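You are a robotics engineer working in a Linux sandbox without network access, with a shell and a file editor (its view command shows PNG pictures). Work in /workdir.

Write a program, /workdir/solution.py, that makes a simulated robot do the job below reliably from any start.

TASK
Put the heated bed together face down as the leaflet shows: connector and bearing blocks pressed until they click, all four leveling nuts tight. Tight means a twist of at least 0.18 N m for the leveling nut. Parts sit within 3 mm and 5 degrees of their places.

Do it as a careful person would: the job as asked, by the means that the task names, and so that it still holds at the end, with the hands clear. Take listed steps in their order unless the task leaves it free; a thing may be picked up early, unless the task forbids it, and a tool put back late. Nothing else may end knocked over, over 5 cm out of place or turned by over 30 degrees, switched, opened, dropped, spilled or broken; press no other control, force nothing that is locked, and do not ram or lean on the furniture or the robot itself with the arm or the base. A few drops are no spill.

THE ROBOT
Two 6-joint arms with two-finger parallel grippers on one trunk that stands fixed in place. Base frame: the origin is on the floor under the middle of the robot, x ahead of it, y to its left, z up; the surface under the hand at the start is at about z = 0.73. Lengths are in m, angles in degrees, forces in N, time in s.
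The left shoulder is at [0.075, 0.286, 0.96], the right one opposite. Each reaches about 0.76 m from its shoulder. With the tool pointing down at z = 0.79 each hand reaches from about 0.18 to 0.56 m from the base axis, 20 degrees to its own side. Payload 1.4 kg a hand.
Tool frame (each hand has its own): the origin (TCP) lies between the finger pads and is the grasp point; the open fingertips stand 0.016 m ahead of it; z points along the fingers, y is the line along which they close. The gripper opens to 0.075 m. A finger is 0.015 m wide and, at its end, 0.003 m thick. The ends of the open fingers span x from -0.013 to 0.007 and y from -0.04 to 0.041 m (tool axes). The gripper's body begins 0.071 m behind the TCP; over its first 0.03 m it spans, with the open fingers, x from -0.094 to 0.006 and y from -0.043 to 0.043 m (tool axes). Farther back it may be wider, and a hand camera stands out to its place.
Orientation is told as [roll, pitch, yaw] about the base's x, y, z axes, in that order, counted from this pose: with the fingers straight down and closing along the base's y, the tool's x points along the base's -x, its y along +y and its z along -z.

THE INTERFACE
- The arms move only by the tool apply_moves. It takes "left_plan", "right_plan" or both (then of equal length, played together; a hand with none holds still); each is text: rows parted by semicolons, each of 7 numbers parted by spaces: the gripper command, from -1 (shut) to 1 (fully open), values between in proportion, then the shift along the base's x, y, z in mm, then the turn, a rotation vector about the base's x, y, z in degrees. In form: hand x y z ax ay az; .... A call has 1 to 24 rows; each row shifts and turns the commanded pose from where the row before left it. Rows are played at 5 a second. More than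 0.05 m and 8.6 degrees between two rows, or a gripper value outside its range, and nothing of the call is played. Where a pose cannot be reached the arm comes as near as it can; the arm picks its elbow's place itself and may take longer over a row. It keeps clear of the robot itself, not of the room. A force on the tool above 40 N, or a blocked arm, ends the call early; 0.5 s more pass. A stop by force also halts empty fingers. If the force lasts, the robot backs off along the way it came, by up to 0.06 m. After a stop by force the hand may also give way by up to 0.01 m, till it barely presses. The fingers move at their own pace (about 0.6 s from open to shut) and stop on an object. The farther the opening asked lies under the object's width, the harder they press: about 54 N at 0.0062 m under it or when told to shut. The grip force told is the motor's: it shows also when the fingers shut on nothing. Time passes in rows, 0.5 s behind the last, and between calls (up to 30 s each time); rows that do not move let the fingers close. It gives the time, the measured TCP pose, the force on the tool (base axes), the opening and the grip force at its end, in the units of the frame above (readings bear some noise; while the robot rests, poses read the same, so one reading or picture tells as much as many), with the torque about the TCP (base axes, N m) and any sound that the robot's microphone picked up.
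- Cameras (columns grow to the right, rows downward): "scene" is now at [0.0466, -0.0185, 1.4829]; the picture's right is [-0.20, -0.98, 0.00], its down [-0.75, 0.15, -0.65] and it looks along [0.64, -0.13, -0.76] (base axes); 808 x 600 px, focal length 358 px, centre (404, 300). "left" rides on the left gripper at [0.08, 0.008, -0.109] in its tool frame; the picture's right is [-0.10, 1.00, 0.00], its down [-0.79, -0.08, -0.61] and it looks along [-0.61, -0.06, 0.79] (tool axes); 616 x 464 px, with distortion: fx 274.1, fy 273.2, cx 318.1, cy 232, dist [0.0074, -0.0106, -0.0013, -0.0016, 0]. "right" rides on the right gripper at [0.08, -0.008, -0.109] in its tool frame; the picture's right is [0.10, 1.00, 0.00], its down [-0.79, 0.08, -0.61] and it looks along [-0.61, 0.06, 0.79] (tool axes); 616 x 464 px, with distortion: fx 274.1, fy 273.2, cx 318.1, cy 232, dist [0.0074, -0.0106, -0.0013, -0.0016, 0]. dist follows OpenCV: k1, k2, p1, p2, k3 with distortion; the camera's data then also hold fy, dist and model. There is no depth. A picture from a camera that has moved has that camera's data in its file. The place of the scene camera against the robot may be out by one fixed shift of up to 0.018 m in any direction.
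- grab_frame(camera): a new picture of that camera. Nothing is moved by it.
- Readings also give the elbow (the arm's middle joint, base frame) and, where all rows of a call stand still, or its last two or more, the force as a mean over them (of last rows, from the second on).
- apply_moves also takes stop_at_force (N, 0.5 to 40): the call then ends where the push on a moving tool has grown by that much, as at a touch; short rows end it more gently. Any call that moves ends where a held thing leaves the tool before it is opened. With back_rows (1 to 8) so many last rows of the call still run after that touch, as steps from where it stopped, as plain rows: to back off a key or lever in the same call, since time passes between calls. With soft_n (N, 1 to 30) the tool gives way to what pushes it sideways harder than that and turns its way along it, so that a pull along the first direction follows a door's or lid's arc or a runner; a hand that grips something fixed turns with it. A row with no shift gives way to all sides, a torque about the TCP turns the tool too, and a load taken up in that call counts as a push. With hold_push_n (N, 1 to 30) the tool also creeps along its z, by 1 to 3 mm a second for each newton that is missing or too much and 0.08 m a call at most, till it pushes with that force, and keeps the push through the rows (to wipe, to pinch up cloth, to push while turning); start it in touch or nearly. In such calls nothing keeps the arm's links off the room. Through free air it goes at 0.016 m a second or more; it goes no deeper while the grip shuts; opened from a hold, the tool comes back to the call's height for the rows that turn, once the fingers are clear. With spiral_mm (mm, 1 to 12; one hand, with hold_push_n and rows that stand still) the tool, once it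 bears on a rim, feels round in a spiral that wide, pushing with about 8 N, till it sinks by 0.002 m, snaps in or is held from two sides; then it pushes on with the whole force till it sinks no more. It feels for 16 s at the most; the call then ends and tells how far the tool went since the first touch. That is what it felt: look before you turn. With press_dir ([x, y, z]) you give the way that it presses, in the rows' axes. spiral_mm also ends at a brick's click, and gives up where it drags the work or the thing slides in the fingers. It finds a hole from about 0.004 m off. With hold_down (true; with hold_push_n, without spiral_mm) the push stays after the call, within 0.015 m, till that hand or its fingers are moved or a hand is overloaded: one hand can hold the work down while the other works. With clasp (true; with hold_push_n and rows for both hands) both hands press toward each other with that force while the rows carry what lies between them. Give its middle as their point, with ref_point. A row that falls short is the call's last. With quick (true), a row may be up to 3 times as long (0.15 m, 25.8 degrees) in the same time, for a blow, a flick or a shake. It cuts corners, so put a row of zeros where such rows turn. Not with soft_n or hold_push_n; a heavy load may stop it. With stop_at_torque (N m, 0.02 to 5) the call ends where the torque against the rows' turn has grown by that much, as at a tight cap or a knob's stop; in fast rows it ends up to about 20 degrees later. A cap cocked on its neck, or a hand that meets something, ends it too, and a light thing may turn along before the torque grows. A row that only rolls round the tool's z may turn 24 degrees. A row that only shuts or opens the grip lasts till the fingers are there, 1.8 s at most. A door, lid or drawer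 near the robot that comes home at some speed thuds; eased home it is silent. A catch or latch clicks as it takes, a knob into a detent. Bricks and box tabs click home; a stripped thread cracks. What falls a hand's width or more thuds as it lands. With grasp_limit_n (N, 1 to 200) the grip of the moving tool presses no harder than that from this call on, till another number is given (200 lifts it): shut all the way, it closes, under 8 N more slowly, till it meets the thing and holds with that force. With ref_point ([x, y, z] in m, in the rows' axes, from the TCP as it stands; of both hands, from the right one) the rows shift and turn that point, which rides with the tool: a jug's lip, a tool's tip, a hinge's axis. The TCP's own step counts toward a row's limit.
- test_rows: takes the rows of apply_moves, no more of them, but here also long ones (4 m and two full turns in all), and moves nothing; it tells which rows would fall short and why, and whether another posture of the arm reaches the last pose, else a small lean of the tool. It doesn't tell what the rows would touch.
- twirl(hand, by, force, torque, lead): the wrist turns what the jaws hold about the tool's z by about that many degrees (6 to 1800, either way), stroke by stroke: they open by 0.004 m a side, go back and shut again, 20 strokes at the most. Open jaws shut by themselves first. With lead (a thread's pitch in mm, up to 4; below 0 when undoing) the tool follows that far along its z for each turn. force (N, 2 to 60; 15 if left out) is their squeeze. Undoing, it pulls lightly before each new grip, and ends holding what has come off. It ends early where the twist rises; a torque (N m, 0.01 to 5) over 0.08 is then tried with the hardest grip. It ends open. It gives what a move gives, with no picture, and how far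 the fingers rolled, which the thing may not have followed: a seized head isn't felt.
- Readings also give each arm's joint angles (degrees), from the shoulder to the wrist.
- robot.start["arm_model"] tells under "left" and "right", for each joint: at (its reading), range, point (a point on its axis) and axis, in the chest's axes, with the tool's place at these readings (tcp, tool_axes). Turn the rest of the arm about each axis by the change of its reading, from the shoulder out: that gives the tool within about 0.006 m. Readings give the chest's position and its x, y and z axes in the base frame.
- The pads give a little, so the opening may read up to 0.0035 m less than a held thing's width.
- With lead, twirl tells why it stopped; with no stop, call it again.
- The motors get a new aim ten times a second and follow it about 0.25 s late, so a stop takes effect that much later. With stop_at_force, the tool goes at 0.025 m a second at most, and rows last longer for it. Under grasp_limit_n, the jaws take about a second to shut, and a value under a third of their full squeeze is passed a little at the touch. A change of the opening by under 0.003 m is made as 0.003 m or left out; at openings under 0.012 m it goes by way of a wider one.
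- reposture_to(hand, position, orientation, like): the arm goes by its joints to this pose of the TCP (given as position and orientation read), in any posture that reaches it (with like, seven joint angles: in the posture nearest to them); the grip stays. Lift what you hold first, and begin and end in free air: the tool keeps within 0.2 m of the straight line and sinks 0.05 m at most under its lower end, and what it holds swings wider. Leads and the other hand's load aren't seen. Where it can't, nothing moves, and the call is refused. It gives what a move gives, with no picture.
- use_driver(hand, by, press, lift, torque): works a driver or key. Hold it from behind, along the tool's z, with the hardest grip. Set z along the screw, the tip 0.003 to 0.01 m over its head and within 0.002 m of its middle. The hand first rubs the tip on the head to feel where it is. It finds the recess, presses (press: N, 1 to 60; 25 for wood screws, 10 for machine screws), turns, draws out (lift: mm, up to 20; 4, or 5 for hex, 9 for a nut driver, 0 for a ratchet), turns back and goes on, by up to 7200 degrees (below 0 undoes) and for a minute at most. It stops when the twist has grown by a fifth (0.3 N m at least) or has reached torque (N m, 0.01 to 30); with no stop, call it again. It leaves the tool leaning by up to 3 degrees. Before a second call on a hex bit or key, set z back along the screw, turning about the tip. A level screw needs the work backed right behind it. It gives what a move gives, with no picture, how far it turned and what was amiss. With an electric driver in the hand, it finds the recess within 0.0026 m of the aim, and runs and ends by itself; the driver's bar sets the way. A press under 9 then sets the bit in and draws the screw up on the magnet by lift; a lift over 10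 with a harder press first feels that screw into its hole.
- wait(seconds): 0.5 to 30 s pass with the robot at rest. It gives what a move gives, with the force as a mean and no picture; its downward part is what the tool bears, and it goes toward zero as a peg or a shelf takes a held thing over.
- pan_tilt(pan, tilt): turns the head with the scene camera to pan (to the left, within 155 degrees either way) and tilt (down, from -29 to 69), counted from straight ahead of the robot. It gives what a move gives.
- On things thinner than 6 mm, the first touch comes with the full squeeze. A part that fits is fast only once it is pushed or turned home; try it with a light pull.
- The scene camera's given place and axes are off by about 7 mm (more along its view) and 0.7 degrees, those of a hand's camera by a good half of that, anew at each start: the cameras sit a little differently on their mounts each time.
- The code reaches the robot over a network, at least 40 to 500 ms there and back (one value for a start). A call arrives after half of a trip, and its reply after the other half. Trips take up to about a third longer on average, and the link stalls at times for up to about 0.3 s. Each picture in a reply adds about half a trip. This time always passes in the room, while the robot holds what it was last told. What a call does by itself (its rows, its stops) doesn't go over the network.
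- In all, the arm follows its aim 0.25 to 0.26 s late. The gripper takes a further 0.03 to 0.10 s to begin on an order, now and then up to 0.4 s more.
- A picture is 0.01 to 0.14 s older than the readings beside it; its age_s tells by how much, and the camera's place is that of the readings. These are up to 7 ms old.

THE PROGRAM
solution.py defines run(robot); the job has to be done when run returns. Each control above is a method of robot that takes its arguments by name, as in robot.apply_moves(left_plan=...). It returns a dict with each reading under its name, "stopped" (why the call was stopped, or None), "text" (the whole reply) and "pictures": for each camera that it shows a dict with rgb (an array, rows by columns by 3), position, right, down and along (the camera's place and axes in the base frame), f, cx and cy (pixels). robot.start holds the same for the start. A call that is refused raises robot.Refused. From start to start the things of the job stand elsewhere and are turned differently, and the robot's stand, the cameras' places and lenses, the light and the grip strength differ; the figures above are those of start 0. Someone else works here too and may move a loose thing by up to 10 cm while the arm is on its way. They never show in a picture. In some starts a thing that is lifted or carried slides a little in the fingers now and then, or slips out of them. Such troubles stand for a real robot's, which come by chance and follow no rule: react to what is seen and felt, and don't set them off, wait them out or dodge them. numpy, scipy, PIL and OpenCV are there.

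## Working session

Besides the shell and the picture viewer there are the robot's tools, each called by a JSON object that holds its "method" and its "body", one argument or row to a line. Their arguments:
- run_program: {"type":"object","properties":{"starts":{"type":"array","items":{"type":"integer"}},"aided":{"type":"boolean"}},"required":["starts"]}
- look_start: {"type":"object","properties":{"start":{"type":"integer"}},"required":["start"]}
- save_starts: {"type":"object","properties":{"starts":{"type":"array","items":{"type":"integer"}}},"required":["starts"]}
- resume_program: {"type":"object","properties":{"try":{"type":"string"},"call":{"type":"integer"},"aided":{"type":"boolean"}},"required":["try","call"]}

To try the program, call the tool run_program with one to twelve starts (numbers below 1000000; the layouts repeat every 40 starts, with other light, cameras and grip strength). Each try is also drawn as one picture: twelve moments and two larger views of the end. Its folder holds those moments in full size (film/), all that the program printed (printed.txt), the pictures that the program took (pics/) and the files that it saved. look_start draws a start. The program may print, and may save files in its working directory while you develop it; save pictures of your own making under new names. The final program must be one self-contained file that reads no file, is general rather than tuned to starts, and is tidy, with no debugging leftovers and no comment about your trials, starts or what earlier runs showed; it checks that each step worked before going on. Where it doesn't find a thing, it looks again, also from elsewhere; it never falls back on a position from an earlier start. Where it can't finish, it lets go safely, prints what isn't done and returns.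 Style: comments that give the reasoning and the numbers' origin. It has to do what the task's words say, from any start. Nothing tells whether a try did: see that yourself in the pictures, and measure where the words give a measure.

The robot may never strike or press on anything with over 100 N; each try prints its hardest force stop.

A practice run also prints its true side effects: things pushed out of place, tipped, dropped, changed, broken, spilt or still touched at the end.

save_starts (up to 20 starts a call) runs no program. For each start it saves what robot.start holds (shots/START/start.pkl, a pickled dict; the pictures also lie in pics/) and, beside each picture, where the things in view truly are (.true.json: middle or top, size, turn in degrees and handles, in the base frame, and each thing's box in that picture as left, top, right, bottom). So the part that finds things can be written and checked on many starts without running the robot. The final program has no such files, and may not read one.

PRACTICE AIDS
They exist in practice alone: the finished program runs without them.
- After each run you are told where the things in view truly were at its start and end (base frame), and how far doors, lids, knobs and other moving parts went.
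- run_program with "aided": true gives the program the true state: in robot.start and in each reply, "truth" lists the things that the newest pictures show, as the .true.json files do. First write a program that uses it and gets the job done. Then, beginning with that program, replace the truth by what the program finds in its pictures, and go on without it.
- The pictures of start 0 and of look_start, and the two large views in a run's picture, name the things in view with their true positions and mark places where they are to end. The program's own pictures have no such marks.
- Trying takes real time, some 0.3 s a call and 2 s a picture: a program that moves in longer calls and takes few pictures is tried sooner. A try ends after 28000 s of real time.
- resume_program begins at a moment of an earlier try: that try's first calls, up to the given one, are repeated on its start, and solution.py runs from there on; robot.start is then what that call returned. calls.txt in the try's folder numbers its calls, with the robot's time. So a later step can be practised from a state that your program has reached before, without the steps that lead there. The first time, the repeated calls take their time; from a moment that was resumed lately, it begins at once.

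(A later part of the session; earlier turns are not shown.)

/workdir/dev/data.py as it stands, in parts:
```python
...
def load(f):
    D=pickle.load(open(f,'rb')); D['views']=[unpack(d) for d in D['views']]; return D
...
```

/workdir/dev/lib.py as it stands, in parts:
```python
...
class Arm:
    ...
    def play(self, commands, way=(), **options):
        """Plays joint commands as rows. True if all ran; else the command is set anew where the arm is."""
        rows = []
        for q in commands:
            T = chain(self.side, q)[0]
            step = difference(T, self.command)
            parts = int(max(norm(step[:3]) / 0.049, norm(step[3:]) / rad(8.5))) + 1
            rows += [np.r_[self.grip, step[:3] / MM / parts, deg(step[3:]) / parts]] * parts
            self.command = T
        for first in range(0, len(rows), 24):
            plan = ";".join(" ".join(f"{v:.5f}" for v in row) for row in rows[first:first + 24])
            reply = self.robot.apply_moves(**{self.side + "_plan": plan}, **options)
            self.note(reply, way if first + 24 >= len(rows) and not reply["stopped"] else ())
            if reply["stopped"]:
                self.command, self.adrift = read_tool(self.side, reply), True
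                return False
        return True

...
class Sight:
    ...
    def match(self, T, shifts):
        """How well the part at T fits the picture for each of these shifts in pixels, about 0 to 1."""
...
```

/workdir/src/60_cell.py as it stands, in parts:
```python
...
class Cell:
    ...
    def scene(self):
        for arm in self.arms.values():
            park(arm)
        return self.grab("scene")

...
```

```bash
cd /workdir; for s in 6 13; do echo "--- $s"; awk '/=====.*nut final/{c++} c>=1' runs/035_start$s/log.txt | grep -v "^   look\|^spots" | cut -c1-140 | sed 's/(right hand)//;s/(left hand)//;s/apply_moves//;s/the commanded pose.*//' | awk 'NR<=48'; done
```

```text
--- 6
===== 942.5 leveling nut final cost 1.25 right from [459.  -32.2 747.7] 0.13 to [411.5  46.1 773. ] 0.0 tilts 12.0 12.0 [-2.4  0.  18.9] 38.
  take leveling nut 0.68 [ 0.3  1.8 -0.1  0.   0.2 -0. ] 154 open 66.0 room 13.0 gap [ -0.1   0.6 -15.3  -0.1   0.5  -0.2] #621 TRUE-mine [ 
  take leveling nut 0.6 [-0.2  0.5 -0.1  0.  -0.1 -0. ] 135 open 66.0 room 13.0 gap [ 0.1  0.3 -0.9  0.  -0.  -0.3] #625 TRUE-mine [ 0.6 -0.
  shut 36.9 38.0 33.4
  try 968.0 looks 2 miss [-0.2  0.5 -0.   0.4 -0.2 -0.3] height 2.17
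  at [-0.1  0.1  5.2  0.4  1.4 -0.4] read [-0.7  0.3  4.6] [-0.6, -0.9, 4.0]
   depth fix [ 0.  0. -0.]
  spanner left 2.65 tilt 17.0 az 90.0 -80.0
  nut 991.4 0.62 139 [-0.3 -0.1  5.3 -0.7  0.9  0. ] gap [  1.1   1.  -14.5] #649 TRUE-mine [ 0.  -0.   5.8] tilt 0 yaw -0
  nut 998.4 0.58 120 [-0.3 -0.2  5.5 -0.6  0.9 -0. ] gap [-0.1  1.1  1.7] #656 TRUE-mine [ 0.  -0.   5.8] tilt 0 yaw -0
  stroke True 0.18 [-3.9, 2.2, 0.4] [-0.03, -0.07, 0.04]
  nut 1018.7 0.6 128 [-0.3 -0.2  5.1 -0.4  1.1 -0. ] gap [-0.9 -1.8  0.4] #666 TRUE-mine [ 0.  -0.   5.8] tilt 0 yaw -0
  stroke True 0.18 [-3.0, 1.4, 0.8] [0.11, 0.0, 0.05]
  nut 1039.7 0.6 131 [-0.3 -0.2  4.6 -0.6  1.1 -0. ] gap [-0.1 -1.4  0.5] #675 TRUE-mine [ 0.  -0.   4.8] tilt 0 yaw -0
  stroke True 0.3 [-3.0, 1.5, 1.5] [0.05, -0.08, 0.07]
  nut 1057.8 0.6 128 [-0.5 -0.6  4.5 -0.9  1.1  0. ] gap [ 0.9 -0.3 -0.3] #683 TRUE-mine [ 0.  -0.   4.8] tilt 0 yaw -0
  stroke True 0.36 [-3.2, 2.1, 1.0] [0.02, -0.02, 0.03]
  nut 1076.3 0.59 127 [-0.1 -0.2  3.8 -0.6  0.6 -0. ] gap [ 0.2 -1.6  0.2] #691 TRUE-mine [ 0.  -0.   3.8] tilt 0 yaw -0
  stroke True 0.47 [-4.4, 2.0, 0.8] [0.02, -0.06, 0.04]
  nut 1094.3 0.59 122 [-0.4 -0.4  3.6 -0.7  1.1  0. ] gap [-0.1 -0.7  0.9] #699 TRUE-mine [0.  1.  3.8] tilt 0 yaw -0
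  stroke True 0.49 [-2.1, 1.8, -0.2] [0.09, 0.2, 0.05]
  nut 1113.3 0.6 125 [-0.4 -0.3  3.2 -0.5  1.1  0. ] gap [-0.1 -0.4 -0. ] #707 TRUE-mine [0.  1.  3.8] tilt 0 yaw -0
  stroke True 0.54 [-2.2, 0.9, 1.4] [0.16, 0.16, 0.05]
  nut 1131.1 0.57 128 [-0.3 -0.2  2.7 -0.7  0.8 -0. ] gap [ 1.  -0.1  0.9] #715 TRUE-mine [0.  1.  2.8] tilt 0 yaw -0
  stroke True 0.4 [-2.5, 2.0, 0.7] [0.03, -0.06, 0.05]
  nut 1151.5 0.58 128 [-0.3 -0.2  2.3 -0.7  0.9 -0. ] gap [ 0.7 -1.1  0.3] #723 TRUE-mine [0.  1.  2.8] tilt 0 yaw -0
TEXT #725 1154.8  ['stopped in row 4 : the torque grew by the amount asked; 
  stroke False 161.07 [-0.7, 0.0, -0.2] [0.2, 0.23, -0.07]
  nut 1161.9 0.67 144 [-0.4 -0.2  2.5 -0.8  0.6 -0. ] gap [ -1.4   1.  -14.1] #731 TRUE-mine [-0.   0.   2.8] tilt 0 yaw -0
  nut 1168.4 0.57 128 [-0.2 -0.   2.2 -0.6  0.8 -0. ] gap [0.3 0.  1. ] #737 TRUE-mine [-0.   0.   2.8] tilt 0 yaw -0
  twist 8.0 -6.56 [-0.9, 0.4, 15.5] [-0.08, -0.34, 0.07] 0.05
  twist 16.0 -14.52 [0.8, -0.4, 15.8] [0.0, -0.08, 0.05] 0.05
  twist 24.0 -22.69 [-0.7, 0.3, 15.7] [-0.07, -0.19, 0.11] 0.05
  twist 32.0 -30.58 [-0.4, 0.9, 15.5] [-0.11, -0.16, 0.06] 0.05
  twist 40.0 -38.54 [-0.7, 0.5, 16.1] [-0.22, -0.2, 0.06] 0.05
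  twist 48.0 -46.98 [-0.2, 0.6, 16.3] [-0.2, -0.2, 0.05] 0.05
  twist 56.0 -54.79 [-0.7, 0.7, 15.2] [-0.24, -0.13, 0.08] 0.05
  twist 64.0 -62.69 [-0.6, 1.3, 15.5] [-0.18, -0.05, 0.08] 0.05
  twist 72.0 -70.79 [-0.9, 0.9, 15.9] [-0.17, -0.13, 0.08] 0.05
  twist 80.0 -78.78 [-1.9, 0.6, 15.5] [-0.15, -0.08, 0.04] 0.05
  twist 88.0 -86.56 [-0.4, 0.9, 15.7] [-0.08, -0.01, 0.02] 0.05
  twist 96.0 -94.33 [-0.1, 1.9, 16.2] [-0.17, -0.08, 0.05] 0.05
  twist 104.0 -102.6 [-1.9, 1.3, 16.7] [-0.12, -0.03, 0.09] 0.05
  twist 112.0 -110.28 [-2.0, 2.1, 16.5] [-0.08, -0.02, 0.04] 0.05
  twist 120.0 -118.31 [-3.1, 1.9, 16.5] [-0.06, -0.02, 0.1] 0.05
  twist 128.0 -125.99 [-3.1, 2.3, 13.4] [-0.07, 0.08, 0.03] 0.05
  twist 136.0 -133.96 [-2.8, 2.8, 13.7] [-0.01, 0.14, 0.05] 0.05
  twist 144.0 -142.06 [-1.6, 2.3, 12.3] [-0.06, 0.21, 0.04] 0.05
--- 13
===== 1779.0 leveling nut final cost 1.95 right from [ 602.1 -218.9  747.3] 0.24 to [561.4 -48.9 773. ] 0.0 tilts 30.12 30.0 [-5.7  0.  19.5
  take leveling nut 0.67 [-0.8  0.8 -0.7 -0.2  0.2 -0. ] 63 open 66.0 room 13.99 gap [  0.2   2.4 -16.7   0.1   0.3   0. ] #1053 TRUE-mine [
  take leveling nut 0.58 [ 1.3  0.2  0.   0.2 -0.2 -0. ] 55 open 66.0 room 13.99 gap [ 0.8  0.5 -0.8 -0.3 -0.1  0. ] #1056 TRUE-mine [-2.  -
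  shut 36.5 38.0 34.4
  try 1812.5 looks 3 miss [ 0.1  0.3  0.   0.4  1.  -4.7] height 6.01
  at [ 3.3 -0.1  4.1  0.1  0.4 -5.1] read [ 3.4 -1.2  3.6] [-1.4, -1.3, 1.2]
   depth fix [-2.1 -1.3  1.1]
  spanner right 5.44 tilt 27.0 az 50.0 -50.0
  nut 1837.7 0.75 86 [ 0.2 -0.1  4.9 -1.   0.1 -0. ] gap [  2.9  -1.8 -10.8] #1084 TRUE-mine [0.5 0.5 5.8] tilt 0 yaw -0
  nut 1853.9 0.71 62 [ 0.3 -0.3  5.1 -0.8  1.  -0. ] gap [3.3 0.7 6.2] #1098 TRUE-mine [0.5 0.5 5.8] tilt 0 yaw -0
  stroke True 0.95 [-3.9, -2.6, -0.4] [-0.13, 0.09, 0.03]
  nut 1872.4 0.75 71 [ 0.1 -0.4  4.9 -0.7  1.  -0. ] gap [-0.2 -1.3 -3.9] #1108 TRUE-mine [ 0.5 -0.5  5.8] tilt 0 yaw -0
  stroke True 0.81 [-2.9, -3.0, -0.1] [-0.12, 0.15, 0.05]
  nut 1894.4 0.76 68 [ 0.3 -0.2  4.4 -0.9  0.5 -0. ] gap [-2.2 -0.6 -3.3] #1120 TRUE-mine [-0.5  0.5  5.8] tilt 0 yaw -0
  stroke True 0.15 [-5.1, -4.3, 0.4] [-0.03, 0.07, 0.08]
  nut 1910.7 0.76 68 [ 0.4 -0.3  4.3 -0.8  0.7 -0. ] gap [ 0.5 -0.8 -2.9] #1128 TRUE-mine [0.5 0.5 4.8] tilt 0 yaw -0
  stroke True 0.63 [-4.7, -3.1, 0.2] [-0.04, 0.06, 0.07]
  nut 1933.9 0.75 66 [ 0.1 -0.1  4.1 -0.7  0.5 -0. ] gap [-2.2 -2.4 -3.2] #1141 TRUE-mine [0.5 0.5 4.8] tilt 0 yaw -0
  stroke True 0.86 [-4.3, -2.9, 0.0] [-0.1, 0.12, 0.08]
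  nut 1951.9 0.76 66 [ 0.3 -0.4  3.9 -0.9  0.6 -0. ] gap [-1.  -0.6 -3.8] #1151 TRUE-mine [0.5 0.5 4.8] tilt 0 yaw -0
  stroke True 1.2 [-5.2, -2.3, 0.3] [-0.18, 0.13, 0.05]
  nut 1972.9 0.75 67 [ 0.1 -0.3  3.9 -0.8  0.6 -0. ] gap [-1.5 -1.5 -3.9] #1163 TRUE-mine [-0.5 -0.5  4.8] tilt 0 yaw -0
  stroke True 0.81 [-5.3, -3.4, -0.5] [-0.07, 0.08, 0.04]
  nut 1995.1 0.78 65 [ 0.3 -0.3  3.4 -1.   0.3 -0. ] gap [-1.8 -1.1 -3.1] #1175 TRUE-mine [ 0.5 -0.5  4.8] tilt 0 yaw -0
  stroke True 0.68 [-5.0, -4.0, -0.3] [-0.19, 0.16, 0.06]
  nut 2012.7 0.79 64 [ 0.2 -0.3  3.2 -1.   1.   0. ] gap [-4.4 -2.3 -3.7] #1183 TRUE-mine [ 0.5 -0.5  3.8] tilt 0 yaw -0
  stroke True 0.43 [-5.3, -2.0, 0.1] [-0.07, 0.04, 0.06]
  nut 2032.7 0.79 64 [ 0.2 -0.2  3.  -0.9  0.4 -0. ] gap [-0.6 -1.  -3.1] #1194 TRUE-mine [ 0.5 -0.5  3.8] tilt 0 yaw -0
  stroke True 0.93 [-7.4, -4.2, 0.8] [0.03, -0.05, 0.08]
  nut 2055.5 0.79 67 [ 0.3 -0.2  2.7 -0.9  0.4 -0. ] gap [-2.  -0.4 -3.4] #1207 TRUE-mine [-0.5 -0.5  3.8] tilt 0 yaw -0
  stroke True 0.83 [-5.6, -3.1, 0.5] [-0.19, 0.12, 0.03]
  nut 2073.7 0.79 69 [ 0.4 -0.2  2.5 -0.9  0.6  0. ] gap [ 0.7 -1.1 -2.7] #1216 TRUE-mine [-0.5 -0.5  3.8] tilt 0 yaw -0
  stroke True 0.98 [-4.1, -1.6, 0.1] [-0.07, 0.12, 0.06]
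  nut 2094.1 0.8 68 [ 0.2 -0.5  2.4 -1.1  0.5 -0. ] gap [-1.3 -1.6 -3.5] #1227 TRUE-mine [-0.5  0.5  2.8] tilt 0 yaw -0
  stroke True 0.94 [-5.0, -3.8, 0.6] [-0.11, 0.14, 0.09]
  nut 2118.3 0.79 66 [ 0.1 -0.1  2.1 -1.   0.8 -0. ] gap [-2.6 -1.  -4. ] #1240 TRUE-mine [0.5 0.5 2.8] tilt 0 yaw -0
  stroke True 0.83 [-5.7, -4.4, -0.1] [-0.01, -0.01, 0.08]
  nut 2141.1 0.79 63 [ 0.4 -0.2  1.8 -1.   0.5 -0. ] gap [-1.   0.8 -3.7] #1253 TRUE-mine [0.3 0.4 2.8] tilt 0 yaw -0
  stroke True 0.74 [-2.6, -1.1, -0.1] [-0.06, 0.06, 0.06]
  nut 2163.8 0.78 66 [ 0.2 -0.3  1.7 -1.   0.7  0. ] gap [-0.4 -1.1 -2.6] #1266 TRUE-mine [0.3 0.4 2.8] tilt 0 yaw -0
  stroke True 0.93 [-3.8, -3.5, 0.1] [-0.13, 0.16, 0.08]
  nut 2185.3 0.82 65 [ 0.1 -0.2  1.4 -0.9  1.  -0. ] gap [-0.  -1.2 -3.4] #1279 TRUE-mine [-0.5  1.5  2.8] tilt 0 yaw -0
  stroke True 0.79 [-1.9, -2.1, 0.4] [-0.07, 0.14, 0.04]
  nut 2207.3 0.81 63 [ 0.1 -0.1  1.1 -0.9  1.  -0. ] gap [-3.  -0.2 -3.7] #1291 TRUE-mine [-0.5  0.5  1.8] tilt 0 yaw -0
  stroke True 0.9 [-5.1, -3.2, -0.7] [-0.13, 0.07, 0.05]
  nut 2222.9 0.79 65 [ 0.3 -0.3  1.  -0.8  0.5 -0. ] gap [-0.9 -1.7 -3.3] #1299 TRUE-mine [-0.5  0.5  1.8] tilt 0 yaw -0
  stroke True 0.87 [-4.9, -3.5, 0.8] [-0.14, 0.13, 0.09]
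  nut 2242.3 0.81 62 [ 0.3 -0.2  0.9 -1.3  0.2  0. ] gap [-1.6 -2.8 -2.5] #1309 TRUE-mine [-0.5  0.5  1.8] tilt 0 yaw -0
```

```bash
cd /workdir; for s in 2 6 12 13 14 17 18 20 22; do echo "--- $s $(grep -c '  stroke True' runs/035_start$s/log.txt) strokes; $(grep '  spanner' runs/035_start$s/log.txt | cut -c1-70)"; grep "  stroke False" runs/035_start$s/log.txt | cut -c1-90; grep "  twist" runs/035_start$s/log.txt | awk '{gsub(/[\[\],]/,""); printf "%s:%s ", $2, $9} END{print "fr",$10}' | rev | cut -c1-150 | rev; tail -1 runs/035_start$s/log.txt; done
```

```text
--- 2 12 strokes;   spanner right 2.48 tilt 12.0 az 85.0 -95.0
  stroke False 146.39 [0.0, 0.3, -0.3] [-0.06, 0.02, -0.16]
END 1038 1774.6 cpu 99.2
--- 6 10 strokes;   spanner left 2.65 tilt 17.0 az 90.0 -80.0
  stroke False 161.07 [-0.7, 0.0, -0.2] [0.2, 0.23, -0.07]
  stroke False 163.57 [-0.6, -0.1, 0.9] [0.32, 0.21, -0.05]
  stroke False 65.41 [-0.3, -0.5, 0.5] [0.05, -0.04, -0.23]
END 852 1334.5 cpu 76.26
--- 12 11 strokes;   spanner right 2.57 tilt 12.0 az 85.0 -95.0
  stroke False 14.32 [0.3, 0.4, 0.4] [-0.05, 0.12, -0.06]
END 894 1442.0 cpu 88.92
--- 13 21 strokes;   spanner right 5.44 tilt 27.0 az 50.0 -50.0
  stroke False 1.59 [1.2, 0.9, 0.1] [-0.01, -0.01, 0.04]
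END 1383 2357.6 cpu 137.24
--- 14 14 strokes;   spanner right 3.3 tilt 17.0 az 75.0 -75.0
  stroke False 91.85 [-0.6, -0.5, 1.0] [0.08, 0.09, -0.15]
END 843 1456.9 cpu 81.72
--- 17 13 strokes;   spanner right 2.94 tilt 17.0 az 80.0 -80.0
  stroke False 72.23 [1.1, -0.9, -0.1] [0.21, 0.06, -0.24]
END 1129 1973.5 cpu 126.09
--- 18 12 strokes;   spanner right 2.52 tilt 12.0 az 90.0 -90.0
  stroke False 172.54 [0.2, 0.6, -0.7] [-0.01, -0.01, -0.2]
END 1088 2190.7 cpu 113.98
--- 20 12 strokes;   spanner left 2.48 tilt 12.0 az 90.0 -90.0
  stroke False 169.98 [-0.2, -0.3, 1.6] [0.11, 0.12, -0.05]
END 722 1479.6 cpu 69.89
--- 22 12 strokes;   spanner left 2.74 tilt 12.0 az 90.0 -90.0
  stroke False 175.93 [-0.2, 0.6, 0.1] [0.04, 0.09, -0.17]
END 867 1674.2 cpu 87.88bash: rev: command not found
bash: rev: command not found
bash: rev: command not found
bash: rev: command not found
bash: rev: command not found
bash: rev: command not found
bash: rev: command not found
bash: rev: command not found
bash: rev: command not found
bash: rev: command not found
bash: rev: command not found
bash: rev: command not found
bash: rev: command not found
bash: rev: command not found
bash: rev: command not found
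bash: rev: command not found
bash: rev: command not found
bash: rev: command not found
```

```bash
cd /workdir; cat > tmp/tw.py <<'E'
import sys,re,glob
for d in sorted(glob.glob(f'runs/{sys.argv[1]}_start*')):
    out=[];cur=[]
    for l in open(d+'/log.txt'):
        if l.startswith('  twist'):
            x=re.sub(r'[\[\],]','',l).split(); cur.append((float(x[1]),float(x[8]),float(x[9])))
        elif cur and not l.startswith('TEXT'):
            out.append(cur); cur=[]
    if cur: out.append(cur)
    for c in out: print(d[5:],len(c),'fr',c[0][2],' '.join(f'{a:.0f}:{t:.2f}' for a,t,_ in c[-8:]))
E
python3 tmp/tw.py 035; cat src/20_arm.py
```

```text
035_start12 11 fr 0.06 28:0.23 32:0.30 34:0.24 38:0.31 40:0.29 42:0.33 44:0.38 46:0.38
035_start13 8 fr 0.06 8:0.20 13:0.24 17:0.30 19:0.32 21:0.31 23:0.37 25:0.32 27:0.38
035_start14 10 fr 0.07 17:0.30 19:0.30 21:0.32 23:0.34 25:0.33 27:0.38 29:0.35 31:0.44
035_start17 8 fr 0.06 8:0.32 10:0.31 12:0.33 14:0.30 16:0.36 18:0.33 20:0.40 22:0.45
035_start18 8 fr 0.07 8:0.26 12:0.26 15:0.29 18:0.34 20:0.32 22:0.38 24:0.37 26:0.41
035_start2 11 fr 0.05 15:0.30 17:0.34 19:0.33 21:0.30 23:0.31 25:0.22 29:0.38 31:0.44
035_start20 10 fr 0.05 15:0.22 19:0.29 21:0.27 24:0.34 26:0.31 28:0.36 30:0.27 32:0.38
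035_start22 8 fr 0.06 8:0.24 12:0.26 15:0.33 17:0.29 20:0.31 22:0.39 24:0.36 26:0.40
035_start6 22 fr 0.05 120:0.10 128:0.03 136:0.05 144:0.04 152:0.06 160:0.05 168:0.05 176:0.04
035_start6 22 fr 0.05 120:0.06 128:0.07 136:0.03 144:0.07 152:0.06 160:0.06 168:0.07 176:0.03
035_start6 6 fr 0.05 8:0.32 10:0.30 12:0.27 15:0.33 17:0.36 19:0.36


# ---------------------------------------------------------------------------
# The arm. Sizes and ranges are those of robot.start["arm_model"]. The six joints
# are: swing, shoulder, elbow, wrist pitch, wrist side and roll.
# ---------------------------------------------------------------------------

SIDES = ("left", "right")
ARM_BASE = {"left": np.array([0.06, 0.3, 0.96]), "right": np.array([0.06, -0.3, 0.96])}
SHOULDER_OUT, UPPER_ARM, WRIST_LINK = 0.02, 0.264, 0.074
FOREARM, ELBOW_BEND = math.hypot(0.245, 0.06), math.atan2(0.06, 0.245)
WRIST_TO_TCP = np.array([0.044, 0.0, 0.1663])
POINTING_DOWN = np.diag([-1.0, 1.0, -1.0])
# The ranges less some 5 degrees, which commands need to overcome friction; the elbow
# also keeps 18 degrees from being straight, where a pose no longer tells the joints.
JOINT_LOW, JOINT_HIGH = rad([-140, -80, 32, -82, -82, -113]), rad([140, 112, 165, 82, 82, 113])
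LINK_MASSES = (1.47, 0.98, 0.47, 0.4, 0.75)  # kg, typical of such an arm; only their ratios matter
RESERVE = rad([3, 3, 12, 4, 4, 4])  # how far corrections may go beyond the ranges that are planned with
FULL_OPENING = 75 * MM


def chain(side, q):
    """The tool's pose, and each joint's axis and a point on it."""
    swing = rot_z(q[0])
    shoulder = ARM_BASE[side] + swing[:, 0] * SHOULDER_OUT
    elbow = shoulder + (swing @ rot_y(q[1]))[:, 2] * UPPER_ARM
    pitch = elbow + (swing @ rot_y(q[1] + q[2] - ELBOW_BEND))[:, 2] * FOREARM
    pitched = swing @ rot_y(q[1] + q[2] + q[3] - np.pi)
    wrist = pitch - pitched[:, 2] * WRIST_LINK
    leaned = pitched @ rot_x(q[4])
    R = leaned @ rot_z(q[5]) @ POINTING_DOWN
    axes = np.array([UP, swing[:, 1], swing[:, 1], swing[:, 1], pitched[:, 0], leaned[:, 2]])
    return pose(R, wrist + R @ WRIST_TO_TCP), axes, np.array([ARM_BASE[side], shoulder, elbow, pitch, wrist, wrist])


def jacobian(side, q):
    T, axes, points = chain(side, q)
    return np.vstack([np.cross(axes, T[:3, 3] - points).T, axes.T])


def joints_for(side, T):
    """The joints that give a pose, or each of an array of poses, elbow up; not numbers where it is too far away."""
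    x, y, z = (T[..., :3, 3] - T[..., :3, :3] @ WRIST_TO_TCP - ARM_BASE[side]).T
    swing, R = np.arctan2(y, x), (T[..., :3, :3] @ POINTING_DOWN).T
    ahead, across = np.cos(swing) * R[:, 0] + np.sin(swing) * R[:, 1], np.cos(swing) * R[:, 1] - np.sin(swing) * R[:, 0]
    pitch, lean = np.arctan2(ahead[2], R[2, 2]), -np.arcsin(np.clip(across[2], -1, 1))
    r, z = np.hypot(x, y) - SHOULDER_OUT + WRIST_LINK * np.sin(pitch), z + WRIST_LINK * np.cos(pitch)
    c = (r * r + z * z - UPPER_ARM ** 2 - FOREARM ** 2) / (2 * UPPER_ARM * FOREARM)
    bend = np.arccos(np.where(np.abs(c) <= 1, c, np.nan))
    shoulder = np.arctan2(r, z) - np.arctan2(FOREARM * np.sin(bend), UPPER_ARM + FOREARM * c)
    elbow = bend + ELBOW_BEND
    return np.array([swing, shoulder, elbow, pitch + np.pi - shoulder - elbow, lean, np.arctan2(*across[:2])]).T


def weight_torques(side, q):
    """The torque that the arm's own weight puts on each joint."""
    T, axes, points = chain(side, q)
    centres = [*(points[1:4] + points[2:5]) / 2, points[4], points[4] + T[:3, :3] @ (0.01, 0, 0.07)]
    torques = np.zeros(6)
    for last, (mass, centre) in enumerate(zip(LINK_MASSES, centres), 2):
        arm = centre - points[:last]
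        torques[:last] += 9.81 * mass * (arm[:, 0] * axes[:last, 1] - arm[:, 1] * axes[:last, 0])
    return torques


def read_tool(side, reply):
    roll, pitch, yaw = rad(reply[side + "_orientation"])
    return pose(rot_z(yaw) @ rot_y(pitch) @ rot_x(roll) @ POINTING_DOWN, reply[side + "_position"])


def heard(reply):
    return re.findall("snap|click|pop", " ".join(re.findall("heard:.*", reply["text"])))


def read_joints(side, reply):
    """Joints and pose are both told rounded (0.1 degree, 0.1 mm); together they tell the joints finer."""
    j, sign = rad(reply[side + "_joint angles"]), 1 if side == "right" else -1
    q = np.array([sign * j[0], j[1], j[3], j[4], -sign * (j[5] - np.pi / 2), -sign * j[6]])
    weight = np.array([rad(0.04) / (0.1 * MM)] * 3 + [0.8] * 3)
    J, gap = jacobian(side, q) * weight[:, None], difference(read_tool(side, reply), chain(side, q)[0]) * weight
    return q + np.linalg.solve(J.T @ J + np.eye(6), J.T @ gap)


# The links are not quite where the motors tell. What is unknown about that, as one vector for each arm:
OFFSET, SAG, PLAY, STAND, MOUNT = (slice(i, i + 6) for i in range(0, 30, 6))
ARM_GUESS = np.concatenate([np.zeros(6),                                # each joint's zero
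                            rad([0, 0.04, 0.04, 0.28, 0.8, 0]),         # its sag for 1 N m
                            rad([0.18, 0.07, 0.02, 0.02, 0.08, 0.03]),  # half its play
                            rad([0, 0, 0, 0, -0.8, 0]),                 # how the robot stands
                            np.zeros(6)])                               # how the camera sits
ARM_DOUBT = np.concatenate([rad([0.8, 0.8, 0.8, 2.5, 2.5, 2.5]),
                            rad([1e-4, 0.02, 0.03, 0.1, 0.3, 1e-4]),
                            rad([0.08, 0.05, 0.04, 0.04, 0.06, 0.04]),
                            [5 * MM, 5 * MM, 10 * MM], rad([0.4, 0.6, 1e-3]),
                            [3 * MM, 3 * MM, 6 * MM], rad([0.4, 0.4, 0.4])])

# Dry friction, per joint: by LAG a moving joint trails its command when it comes to rest. A joint at
# rest does not follow small commands at all, but a pulse of one row moves it by
# PULSE_GAIN * (height - PULSE_FLOOR), give or take PULSE_SCATTER. That allows steps of half a mm.
LAG = rad([0.25, 1.3, 0.9, 0.8, 0.5, 0.6])
STIFFNESS = np.array([80, 80, 80, 10, 10, 10])  # N m for each radian between command and joint
PULSE_FLOOR = rad([0.8, 2.45, 1.6, 1.1, 0.9, 1.0])
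PULSE_GAIN = np.array([0.4, 0.55, 0.5, 0.36, 0.32, 0.33])
PULSE_SCATTER = rad([0.1, 0.11, 0.25, 0.09, 0.04, 0.08])


def quietest_step(J, miss):
    """The step against this miss by those joints that promise the least error: each one that is moved adds its
    scatter, and a small lean of the tool is a good price for a quiet wrist joint doing a big one's work."""
    levers, best = (J * J).sum(0), (np.inf, None)
    for used in (list(c) for n in range(1, 6) for c in itertools.combinations((0, 2, 3, 4, 5), n)):
        step = np.zeros(6)
        step[used] = np.linalg.solve(J[:, used].T @ J[:, used] + np.diag(0.02 * levers[used]), J[:, used].T @ miss)
        error = ((miss - J @ step) ** 2).sum() + (levers * (PULSE_SCATTER ** 2 + 0.04 * step ** 2))[used].sum()
        best = min(best, (error, step), key=lambda b: b[0])
    return best[1]


class Arm:
    """One arm: its readings, its command, and what is known about where it truly is."""

    def __init__(self, robot, side, sounds):
        self.robot, self.side, self.sounds, self.errors = robot, side, sounds, ARM_GUESS.copy()
        self.reply = robot.start
        self.q, self.slack = read_joints(side, robot.start), np.zeros(6)
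        self.command, self.grip = read_tool(side, robot.start), 1.0
        self.mount = inverse(self.command) @ View(robot.start["pictures"][side]).pose
        # Each for turning back and forth, as they differ; both are learnt on the way.
        self.lag, self.floor = np.array([LAG, LAG]), np.array([PULSE_FLOOR, PULSE_FLOOR])
        self.calibrated, self.adrift = False, False
        self.obstacles = []  # what is too tall to pass over, each with the inverse of its pose

    def reading(self, name):
        return self.reply[f"{self.side}_{name}"]

    @property
    def opening(self):
        return self.reading("opening")

    def state(self, q=None):
        """All that the true pose depends on besides the errors."""
        q = self.q if q is None else q
        return q, weight_torques(self.side, q), self.slack

    def stand(self, errors):
        return moved(pose(p=ARM_BASE[self.side]), errors[STAND]) @ pose(p=-ARM_BASE[self.side])

    def tool(self, state=None, errors=None):
        """Where the tool truly is."""
        q, torques, slack = state or self.state()
        e = self.errors if errors is None else errors
        return self.stand(e) @ chain(self.side, q + e[OFFSET] + e[SAG] * torques - e[PLAY] * slack)[0]

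    def camera(self, state=None, errors=None):
        e = self.errors if errors is None else errors
        return self.tool(state, e) @ self.mount @ moved(np.eye(4), e[MOUNT])

    def joints(self, T):
        """The readings at which the tool is truly at T, sag and play aside. T may be an array of poses."""
        return joints_for(self.side, inverse(self.stand(self.errors)) @ T) - self.errors[OFFSET]

    def solve(self, T, spare=0.0):
        """The readings at which the tool is truly at T, play aside; None if that is out of reach."""
        q = self.joints(T)
        if not ((q > JOINT_LOW + spare) & (q < JOINT_HIGH - spare)).all():
            return None
        return q - self.errors[SAG] * weight_torques(self.side, q)

    def reach(self, T):
        q = self.solve(T, -RESERVE)
        if q is None:
            raise Trouble(f"the {self.side} hand does not reach {T[:3, 3].round(2)}")
        return q

    def note(self, reply, way=()):
        """Takes a reply in. way: the joints passed, which tell on which side of its play each joint ends."""
        q = read_joints(self.side, reply)
        play = np.maximum(self.errors[PLAY], rad(0.01))
        for step in np.diff([self.q, *way, q], axis=0):
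            self.slack = np.clip(self.slack + step / play, -1, 1)
        self.q, self.reply = q, reply
        self.sounds += heard(reply)

    def play(self, commands, way=(), **options):
        """Plays joint commands as rows. True if all ran; else the command is set anew where the arm is."""
        rows = []
        for q in commands:
            T = chain(self.side, q)[0]
            step = difference(T, self.command)
            parts = int(max(norm(step[:3]) / 0.049, norm(step[3:]) / rad(8.5))) + 1
            rows += [np.r_[self.grip, step[:3] / MM / parts, deg(step[3:]) / parts]] * parts
            self.command = T
        for first in range(0, len(rows), 24):
            plan = ";".join(" ".join(f"{v:.5f}" for v in row) for row in rows[first:first + 24])
            reply = self.robot.apply_moves(**{self.side + "_plan": plan}, **options)
            self.note(reply, way if first + 24 >= len(rows) and not reply["stopped"] else ())
            if reply["stopped"]:
                self.command, self.adrift = read_tool(self.side, reply), True
                return False
        return True

    def anchor(self, q):
        """Rows are steps from the robot's own command, which it shifts after a stop or a row that fell short.
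        Only reposture_to sets it outright; where that is refused, things stay as they are. For free air."""
        T, self.adrift = chain(self.side, q)[0], False
        R = T[:3, :3] @ POINTING_DOWN
        angles = deg([math.atan2(R[2, 1], R[2, 2]), -math.asin(R[2, 0]), heading(R)])
        with contextlib.suppress(self.robot.Refused):
            self.note(self.robot.reposture_to(hand=self.side, position=T[:3, 3].tolist(), orientation=angles.tolist(),
                                              like=self.reading("joint angles")))
            self.command = T
        P('anchor', self.side, self.reply['time'], deg(self.q - q), file='pulses')  #D

    def trailing(self, lead):
        """By how much the joints trail when they move forth (1) or back (-1)."""
        return lead * np.where(lead > 0, self.lag[1], self.lag[0])

    def glide(self, way, free=False, **options):
        """Runs through these joints, one a row. The commands lead by the lag, so that the arm keeps to the way.
        free: nothing is touched, so what the joints fall short by tells their lag."""
        way = np.array([*way, way[-1]])
        lead, run, commands = np.zeros(6), np.zeros(6), []
        for step, q in zip(np.diff([self.q, *way], axis=0), way):
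            lead, run = np.clip(lead + step / rad(0.25), -1, 1), np.where(run * step < 0, 0, run) + step
            commands.append(q + self.trailing(lead))
        done = self.play(commands, way[:-3], **options)
        short = (way[-1] - self.q) * np.sign(run)
        if done and free and not self.adrift and np.abs(short).max() < rad(1.5):
            learnt = (run > 0).astype(int), np.arange(6)
            self.lag[learnt] = np.clip(self.lag[learnt] + 0.3 * short * (np.abs(run) > rad(1.5)), 0, 2.5 * LAG)
        P('glide', self.side, done, free, deg(short), deg(run), file='glides')  #D
        return done

    def pulse(self, step):
        """Moves the joints by about that step (2 degrees at most) and leaves the motors without strain."""
        start, slack, up, active = self.q, self.slack, (step > 0).astype(int), step != 0
        floor = self.floor[up, np.arange(6)]
        if not self.play([start, start + np.sign(step) * floor + step / PULSE_GAIN, start]):
            return False
        P('  did', (100 * deg(self.q - start)).round(), file='pulses')  #D
        if (np.abs(self.q - start) * ~active).max() > rad(0.3):  # joints creep if the robot's command has shifted
            self.anchor(self.q)
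            return True
        self.slack = np.where(active, self.slack, slack)  # what the other joints' readings did is noise
        # Friction differs with posture and load, so the floor is set right by what came of the pulse.
        done = (self.q - start) * np.sign(step)
        short = np.where(done < rad(0.03), np.maximum(np.abs(step), rad(0.15)), np.abs(step) - done) / PULSE_GAIN
        trust = 0.4 / (1 + np.abs(step) / rad(0.5))
        self.floor[up, np.arange(6)] = np.clip(floor + active * trust * short, 0.4 * PULSE_FLOOR, 3 * PULSE_FLOOR)
        return True

    def levers(self, point):
        """How each joint moves a point given in the tool's axes."""
        J = jacobian(self.side, self.q)
        J[:3] += np.cross(J[3:].T, self.tool()[:3, :3] @ point).T
        return J

    def gap(self, T, point):
        """The motion from where the tool is to T, as that of a point given in the tool's axes."""
        return difference(T @ pose(p=point), self.tool() @ pose(p=point))

    def aim(self, T, point, within, heights, pulses=8):
        """Pulses the tool to a place between these heights over T, from which the shoulder alone brings it to T.
        A single joint's way is the only one that friction cannot bend. within: the allowed miss across, in
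        lean and in turn. Pulses cannot take a lean out; they are only kept from adding much to it."""
        scale = np.array(within)[[0, 0, 0, 1, 1, 2]]
        for _ in range(pulses):
            J, gap = self.levers(point), self.gap(T, point)
            lowered = (np.eye(6) - np.outer(J[:, 1], np.eye(6)[2]) / J[2, 1]) / scale[:, None]
            miss, step = lowered @ gap, np.zeros(6)
            # Long pulses stray, also downwards, so they are made higher up.
            low, high = np.add(heights, np.clip(0.7 * (norm(miss[:2]) * scale[0] - 3 * MM), 0, 8 * MM))
            if max(norm(miss[:2]), abs(miss[5])) > 1 and -gap[2] > low - 2.5 * MM:
                miss[3:5] /= max(1.0, norm(miss[3:5]))
                step = quietest_step(lowered @ J, miss)
                step += np.maximum(self.errors[PLAY], 0) * (np.sign(step) - self.slack) * (step != 0)
            height = J[2] @ step - gap[2]
            if not low < height < high:
                step[1] = ((low + high) / 2 - height) / J[2, 1]
            P('aim', _, mmdeg(lowered @ gap * scale), 'h', -gap[2] * 1e3, 'step', (100 * deg(step)).round(), file='pulses')  #D
            if not step.any() or not self.pulse(step * min(1.0, rad(2) / np.abs(step).max())):
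                return

    def lower(self, depth, point):
        """Lets the shoulder alone take the point down by that much, 4 mm a row, or press with 0.4 N for each mm
        left. On a short way one row goes further, to break the joint loose. Gives the last command."""
        shoulder, turn = np.eye(6)[1], -depth / self.levers(point)[2, 1]
        start, n = self.q + shoulder * self.lag[1, 1], int(abs(depth) / (4 * MM)) + 1
        self.play([start + shoulder * t for t in (*np.arange(1, n) * turn / n, max(turn, LAG[1]), turn, turn)])
        return start + shoulder * turn

    def wobble(self, command, size, twist):
        """The soft wrist joints strain round in a circle about the command, twice. A part that bears on the
        flank of a round tip slides downhill more easily than uphill, so this works it onto the peg."""
        turns = np.arange(12) * np.pi / 3
        sway = np.c_[np.zeros((12, 3)), np.cos(turns), np.sin(turns), np.sin(turns / 2)]
        swaying = command + sway * (LAG + (0, 0, 0, size, 0.7 * size, twist))
        self.play([*swaying, command + np.eye(6)[5] * LAG[5], command])

    def spring(self, force, point):
        """How far each joint's command has to be ahead for its spring to bear its share of a force at the point."""
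        return force @ self.levers(point)[:3] / STIFFNESS

    def strain(self, force, point):
        """The same for a joint at rest, whose friction has to be overcome as well."""
        ahead = self.spring(force, point)
        return ahead + self.trailing(np.clip(ahead / LAG, -1, 1))

    def set_opening(self, opening, squeeze=None):
        """Works the fingers while the arm stands still; four rows, as they take 0.6 s and may begin late."""
        self.grip = float(np.clip(2 * opening / FULL_OPENING - 1, -1, 1))
        self.play([self.q] * 4, **({"grasp_limit_n": squeeze} if squeeze else {}))
```

```bash
cd /workdir; python3 - <<'E'
import glob,json,collections
C=collections.defaultdict(collections.Counter)
for f in glob.glob('shots/*/pics/*scene.true.json')+glob.glob('shots/*/*scene.true.json'):
    d=json.load(open(f))
    L=d if isinstance(d,list) else d.get('things',d)
    for t in L:
        if 'centre' in t and t.get('tilt',0)<3:
            n=''.join(c for c in t['name'] if not c.isdigit()).strip()
            C[n][round(t['centre'][2]*1e3)]+=1
for n in C: print(n,sorted(C[n].items()))
E
ls shots/0 shots/0/pics
```

```text
heated bed plate [(760, 40)]
tall bed spacer [(739, 31), (751, 78)]
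short bed spacer [(736, 25), (748, 15)]
bed carriage [(756, 40)]
linear bearing block [(742, 8), (754, 64)]
leveling nut [(736, 9), (748, 135)]
green work board [(740, 39)]
strain relief [(748, 34)]
orange cloth [(748, 13)]
hex key [(862, 2)]
red parts tray [(873, 2)]
heated bed leaflet [(863, 1)]
shots/0:
pics
start.pkl

shots/0/pics:
000_left.json
000_left.png
000_left.true.json
000_right.json
000_right.png
000_right.true.json
000_scene.json
000_scene.png
000_scene.true.json
```

```bash
cd /workdir; cat > tmp/st3.py <<'E'
import glob,re,collections,numpy as np
H={'strain relief':6.5,'connector':10,'short spacer':6.5,'tall spacer':9,'bearing block':12.5,'leveling nut':6.2,'carriage':14}
S=collections.defaultdict(list)
for d in sorted(glob.glob('runs/03[3-5]_start*')):
    for l in open(d+'/log.txt'):
        m=re.match(r'examine (.*?) (True|False) (\S+) \[(.*?)\] \[(.*?)\] tilt (\S+)',l)
        if m and float(m.group(3))>.5 and float(m.group(6))<3:
            z=float(m.group(5).split()[2])-H[m.group(1)]
            S[m.group(1)].append(z-(742 if z>736 else 730))
for k,v in S.items(): print(k,len(v),np.percentile(v,[2,16,50,84,98]).round(1))
E
python3 tmp/st3.py; cat src/50_moves.py src/88_near.py
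```

```text
strain relief 28 [-1.4 -1.1 -0.7 -0.2  0.7]
short spacer 23 [-3.  -1.5 -0.7  0.3  0.7]
tall spacer 59 [-1.5 -0.9 -0.6 -0.2  0.2]
carriage 23 [-2.  -1.5 -1.   7.9 15.7]
bearing block 42 [-2.6 -1.  -0.6 -0.2  0.1]
leveling nut 82 [-1.6 -0.9 -0.6  0.   0.7]
connector 19 [-0.9 -0.6 -0.4  0.   0.8]


# ---------------------------------------------------------------------------
# Getting about. One arm works at a time while the other waits at its side.
# ---------------------------------------------------------------------------

# The assembly's top is at 0.795; nothing else on the table is as tall.
SAFE_Z = 0.812
# The plate that carries both arms: it reaches 0.16 m ahead, at a height of 0.89 m.
ARM_STAND = Shape([(0, 160, -450, 450, 730, 905)], step=100)


def tool_axes(azimuth, tilt, lean=0.0):
    """Fingers down with the camera looking towards azimuth, then tilted that way, then leaned sideways."""
    return rot_z(azimuth) @ rot_y(-tilt) @ rot_x(lean) @ POINTING_DOWN


def bearing(arm, point):
    return math.atan2(point[1] - ARM_BASE[arm.side][1], point[0] - ARM_BASE[arm.side][0])


def hand_points(T, opening=FULL_OPENING):
    return apply(T, gripper_points(round(opening / MM))[0])


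def crowded(arm, points, margin=25 * MM):
    return any(shape.distance(apply(T, points)).min() < margin for shape, T in arm.obstacles)


def eased(n):
    """n shares of a way that begins and ends gently."""
    t = np.arange(1, n + 1) / n
    return 0.5 * t + 0.5 * t * t * (3 - 2 * t)


def straight(arm, goal, step=8 * MM, **options):
    """Takes the tool along a straight way, by about that step a row."""
    start = arm.tool()
    gap = difference(goal, start)
    n = int(max(norm(gap[:3]) / step, norm(gap[3:]) / rad(6))) + 1
    return arm.glide([arm.reach(moved(start, gap * t)) for t in eased(n)], **options)


def upwards(arm, q, height, step):
    """The joints on the way straight up from q; where the reach ends, the shoulder alone does the rest."""
    start, way = arm.tool(arm.state(q)), [q]
    for t in eased(int(height / step) + 1):
        above = arm.solve(shifted(start, height * t * UP), -1.2 * RESERVE)
        if above is None:
            left = start[2, 3] + height * t - arm.tool(arm.state(way[-1]))[2, 3]
            above = way[-1] + np.eye(6)[1] * left / jacobian(arm.side, way[-1])[2, 1]
        way.append(above)
    return way[1:]


def rise(arm, height):
    arm.glide(upwards(arm, arm.q, height, 8 * MM))


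def travel(arm, q, load=np.zeros((0, 3)), exact=False):
    """Goes to these joints over the top of everything. load: the corners of what is held, in the tool's axes.
    exact: fine work follows, which even a small shift of the robot's command would spoil."""
    points = np.vstack([gripper_points(round(arm.opening / MM))[0], load])

    def lifted(q, z):
        """The shoulder is drawn back until the hand is high and clear enough, which no reach can hinder."""
        for _ in range(6):
            T = arm.tool(arm.state(q))
            world = apply(T, points)
            short = max(z - world[:, 2].min(), 0.02 * crowded(arm, world))
            if short < 2 * MM:
                break
            q = q - np.eye(6)[1] * short / max(0.2, norm((T[:3, 3] - ARM_BASE[arm.side])[:2]))
        return q

    def risen(q):
        """The way straight up from these joints to the safe height."""
        height = SAFE_Z - apply(arm.tool(arm.state(q)), points)[:, 2].min()
        return [q] + (upwards(arm, q, height, 15 * MM) if height > 4 * MM else [])

    up, down = risen(arm.q), risen(q)[::-1]
    gap = down[0] - up[-1]
    shift = difference(chain(arm.side, down[0])[0], chain(arm.side, up[-1])[0])
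    n = int(max(np.abs(gap).max() / rad(6), norm(shift[:3]) / 0.03, norm(shift[3:]) / rad(6))) + 1
    across = [lifted(up[-1] + gap * t, SAFE_Z) for t in eased(n)]
    if not arm.glide(up[1:] + across + down[1:] + [q], free=True):
        raise Trouble(f"the {arm.side} arm was stopped on its way: {arm.reply['stopped']}")
    if exact or arm.adrift or (np.abs(arm.q - q) > 1.5 * LAG + rad(0.5)).any():
        arm.anchor(q)


def park(arm):
    """Beside the table's near corner, out of the scene camera's way and of the other arm's."""
    out = 1 if arm.side == "left" else -1
    q = arm.reach(pose(tool_axes(out * rad(15), 0), (0.29, out * 0.43, 0.96)))
    if np.abs(q - arm.q).max() > rad(5):
        travel(arm, q)


def viewpoints(arm, point, aside, least):
    """Joints and camera poses that show the point from the safe height and at least that far off, by the angle
    aside clear of the fingertips."""
    out = []
    for turn, tilt in itertools.product(rad(np.arange(-75, 76, 25)), rad(np.arange(-24, 41, 8))):
        T = pose(tool_axes(bearing(arm, point) + turn, tilt))
        eye = (T @ arm.mount)[:3, 3]
        ray = rot(T[:3, 1] * aside) @ unit(-eye)
        nearest = (SAFE_Z + 2 * MM - hand_points(T)[:, 2].min() + eye[2] - point[2]) / max(-ray[2], 0.05)
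        for distance in max(nearest, least) + np.array([0, 0.04, 0.09]):
            there = shifted(T, point - distance * ray - eye)
            q = arm.solve(there)
            if distance < 0.45 and q is not None and not crowded(arm, hand_points(there)):
                out.append((q, there @ arm.mount))
                break
    return out


# ---------------------------------------------------------------------------
# Bringing the plate near. Its studs have to be within 0.53 m of an arm's base for
# the hand to turn about them; if they are not, it is drawn closer on the board.
# ---------------------------------------------------------------------------

PLATE_CORNERS = np.array([(x, y, 0) for x in (-75, 75) for y in (-75, 75)]) * MM
WORK_POINTS = np.array([(x, y, 0) for x, y in (*STUDS, SOCKET)]) * MM


def awkwardness(T, board):
    """Grows as the studs get too far from the arms or too close to their stand; as they stand out over the board's
    edge, where pressing tips the plate; and as the plate leaves the middle, where either arm can bring parts."""
    points = apply(T, WORK_POINTS)
    far = np.min([np.linalg.norm((points - base)[:, :2], axis=1) for base in ARM_BASE.values()], axis=0)
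    out = (np.abs(apply(inverse(board), points)[:, :2]) - BOARD_HALF).max(1)
    costs = np.logaddexp(0, (far - 0.515) / 0.008) + np.exp((0.33 - points[:, 0]) / 0.015)
    return (costs + np.logaddexp(0, out / 0.003 + 1)).sum() + 6 * abs(T[1, 3])


def swept(cell, goal):
    """The plate's poses on the way to the goal."""
    gap = difference(goal, cell.plate)
    return [moved(cell.plate, gap * t) for t in np.linspace(0, 1, int(norm(gap[:3]) / 0.03) + 3)[1:]]


def in_the_way(cell, goal):
    """The loose parts that the plate comes within 15 mm of; it swings a little as it is drawn."""
    places = [inverse(T) for T in swept(cell, goal)]
    outlines = [(part, apply(part.pose, part.kind.shape.corners)) for part in cell.loose]
    return [part for part, corners in outlines
            if any(np.abs(apply(T, corners)[:, :2]).max(1).min() < 90 * MM for T in places)]


def better_place(cell, stuck):
    """The best pose for the plate on the board, or None if it is not worth moving. stuck: parts that stay."""
    options, now = [], awkwardness(cell.plate, cell.board)
    for turn, x, y in itertools.product(rad(np.arange(-45, 46, 7.5)), np.arange(-28, 29, 2), np.arange(-8, 9)):
        T = pose(rot_z(turn) @ cell.plate[:3, :3], np.r_[apply(cell.board, (0.01 * x, 0.01 * y, 0))[:2], PLATE_Z])
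        if (np.abs(apply(inverse(cell.board) @ T, PLATE_CORNERS)[:, :2]) < BOARD_HALF + 8 * MM).all():
            effort = 1 + 4 * norm(T[:3, 3] - cell.plate[:3, 3]) + abs(turn)
            options.append((awkwardness(T, cell.board) + effort, T))
    best = (now, None)
    for cost, T in sorted(options, key=lambda option: option[0]):
        if cost < best[0]:
            parts = in_the_way(cell, T)
            if not any(part.kind is CARRIAGE or part in stuck for part in parts):
                best = min(best, (cost + 0.7 * len(parts), T), key=lambda b: b[0])
    P('better place', now, best[0], cell.plate[:3, 3] * 1e3, None if best[1] is None else mmdeg(difference(best[1], cell.plate)))  #D
    return best[1]


def drag_plate(cell, goal):
    """Takes the plate by a stud and draws it towards the goal, as far as one grip reaches. A stud in front is
    best, as the plate trails behind it; and its weight is borne best with the fingers closing towards its middle."""
    start, terrain, best = cell.plate, Terrain(cell.things()), (np.inf,)
    gap = difference(goal, start)
    axes = [tool_axes(azimuth, tilt) for azimuth in rad(range(0, 360, 15)) for tilt in rad(range(0, 40, 8))]
    for stud in np.array([(x, y, 19) for x, y in STUDS]) * MM:
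        grips = np.array([pose(R, stud - 6 * MM * R[:, 2]) for R in axes])
        outward = unit(stud * (1, 1, 0))
        costs = 1.5 * np.abs(grips[:, :3, 0] @ outward) - 1.5 * unit(gap[:3]) @ start[:3, :3] @ outward
        costs = np.where(terrain.room(start @ grips, 35 * MM) > 4 * MM, costs, np.inf)
        for arm, share in itertools.product(cell.arms.values(), (1, 0.7, 0.4)):
            postures = [posture_costs(arm, moved(start, gap * share * t) @ grips) for t in (0, 0.5, 1)]
            total = costs + 0.5 * np.max(postures, axis=0) + 8 * (1 - share)
            best = min(best, (total.min(), arm, grips[total.argmin()], share), key=lambda b: b[0])
    if not np.isfinite(best[0]):
        raise Trouble("no hand reaches a stud of the bed plate")
    _, arm, grip, share = best
    P('drag', best[0], arm.side, share, grip[:3, 3] * 1e3, deg(angle_between(grip[:3, 2], -UP)))  #D
    cell.use(arm).set_opening(35 * MM, LIGHT)
    hover_over(arm, terrain, start @ grip, 35 * MM, 30 * MM)
    if cell.look(arm, at_plate=True).on_plate is None:
        raise Trouble("the bed plate is no longer where it was")
    start = cell.plate
    descend(arm, start @ grip, terrain.room([start @ grip], 35 * MM)[0])
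    arm.set_opening(0)
    arm.set_opening(0, HARDEST)
    if arm.opening > 2 * MM:
        gap = gap * share + np.r_[9 * MM * unit(gap[:3]), 0, 0, 0]  # by so much the arm yields to the plate's drag
        n = int(max(norm(gap[:3]) / (5 * MM), abs(gap[5]) / rad(2))) + 2
        way = [shifted(moved(start, gap * t), 3 * MM * (t < 1) * UP) @ grip for t in eased(n)]
        arm.glide([arm.reach(T) for T in way])
        T = arm.tool() @ inverse(grip)
        cell.gauge.plate = pose(rot_z(heading(T)), (*T[:2, 3], PLATE_Z))
    P('  dragged', arm.opening * 1e3, arm.reading('force'), mmdeg(difference(cell.plate, goal)))  #D
    arm.set_opening(35 * MM)
    rise(arm, 35 * MM)
    cell.gauge.loosen(8 * MM, rad(6))
    cell.check_plate()
```

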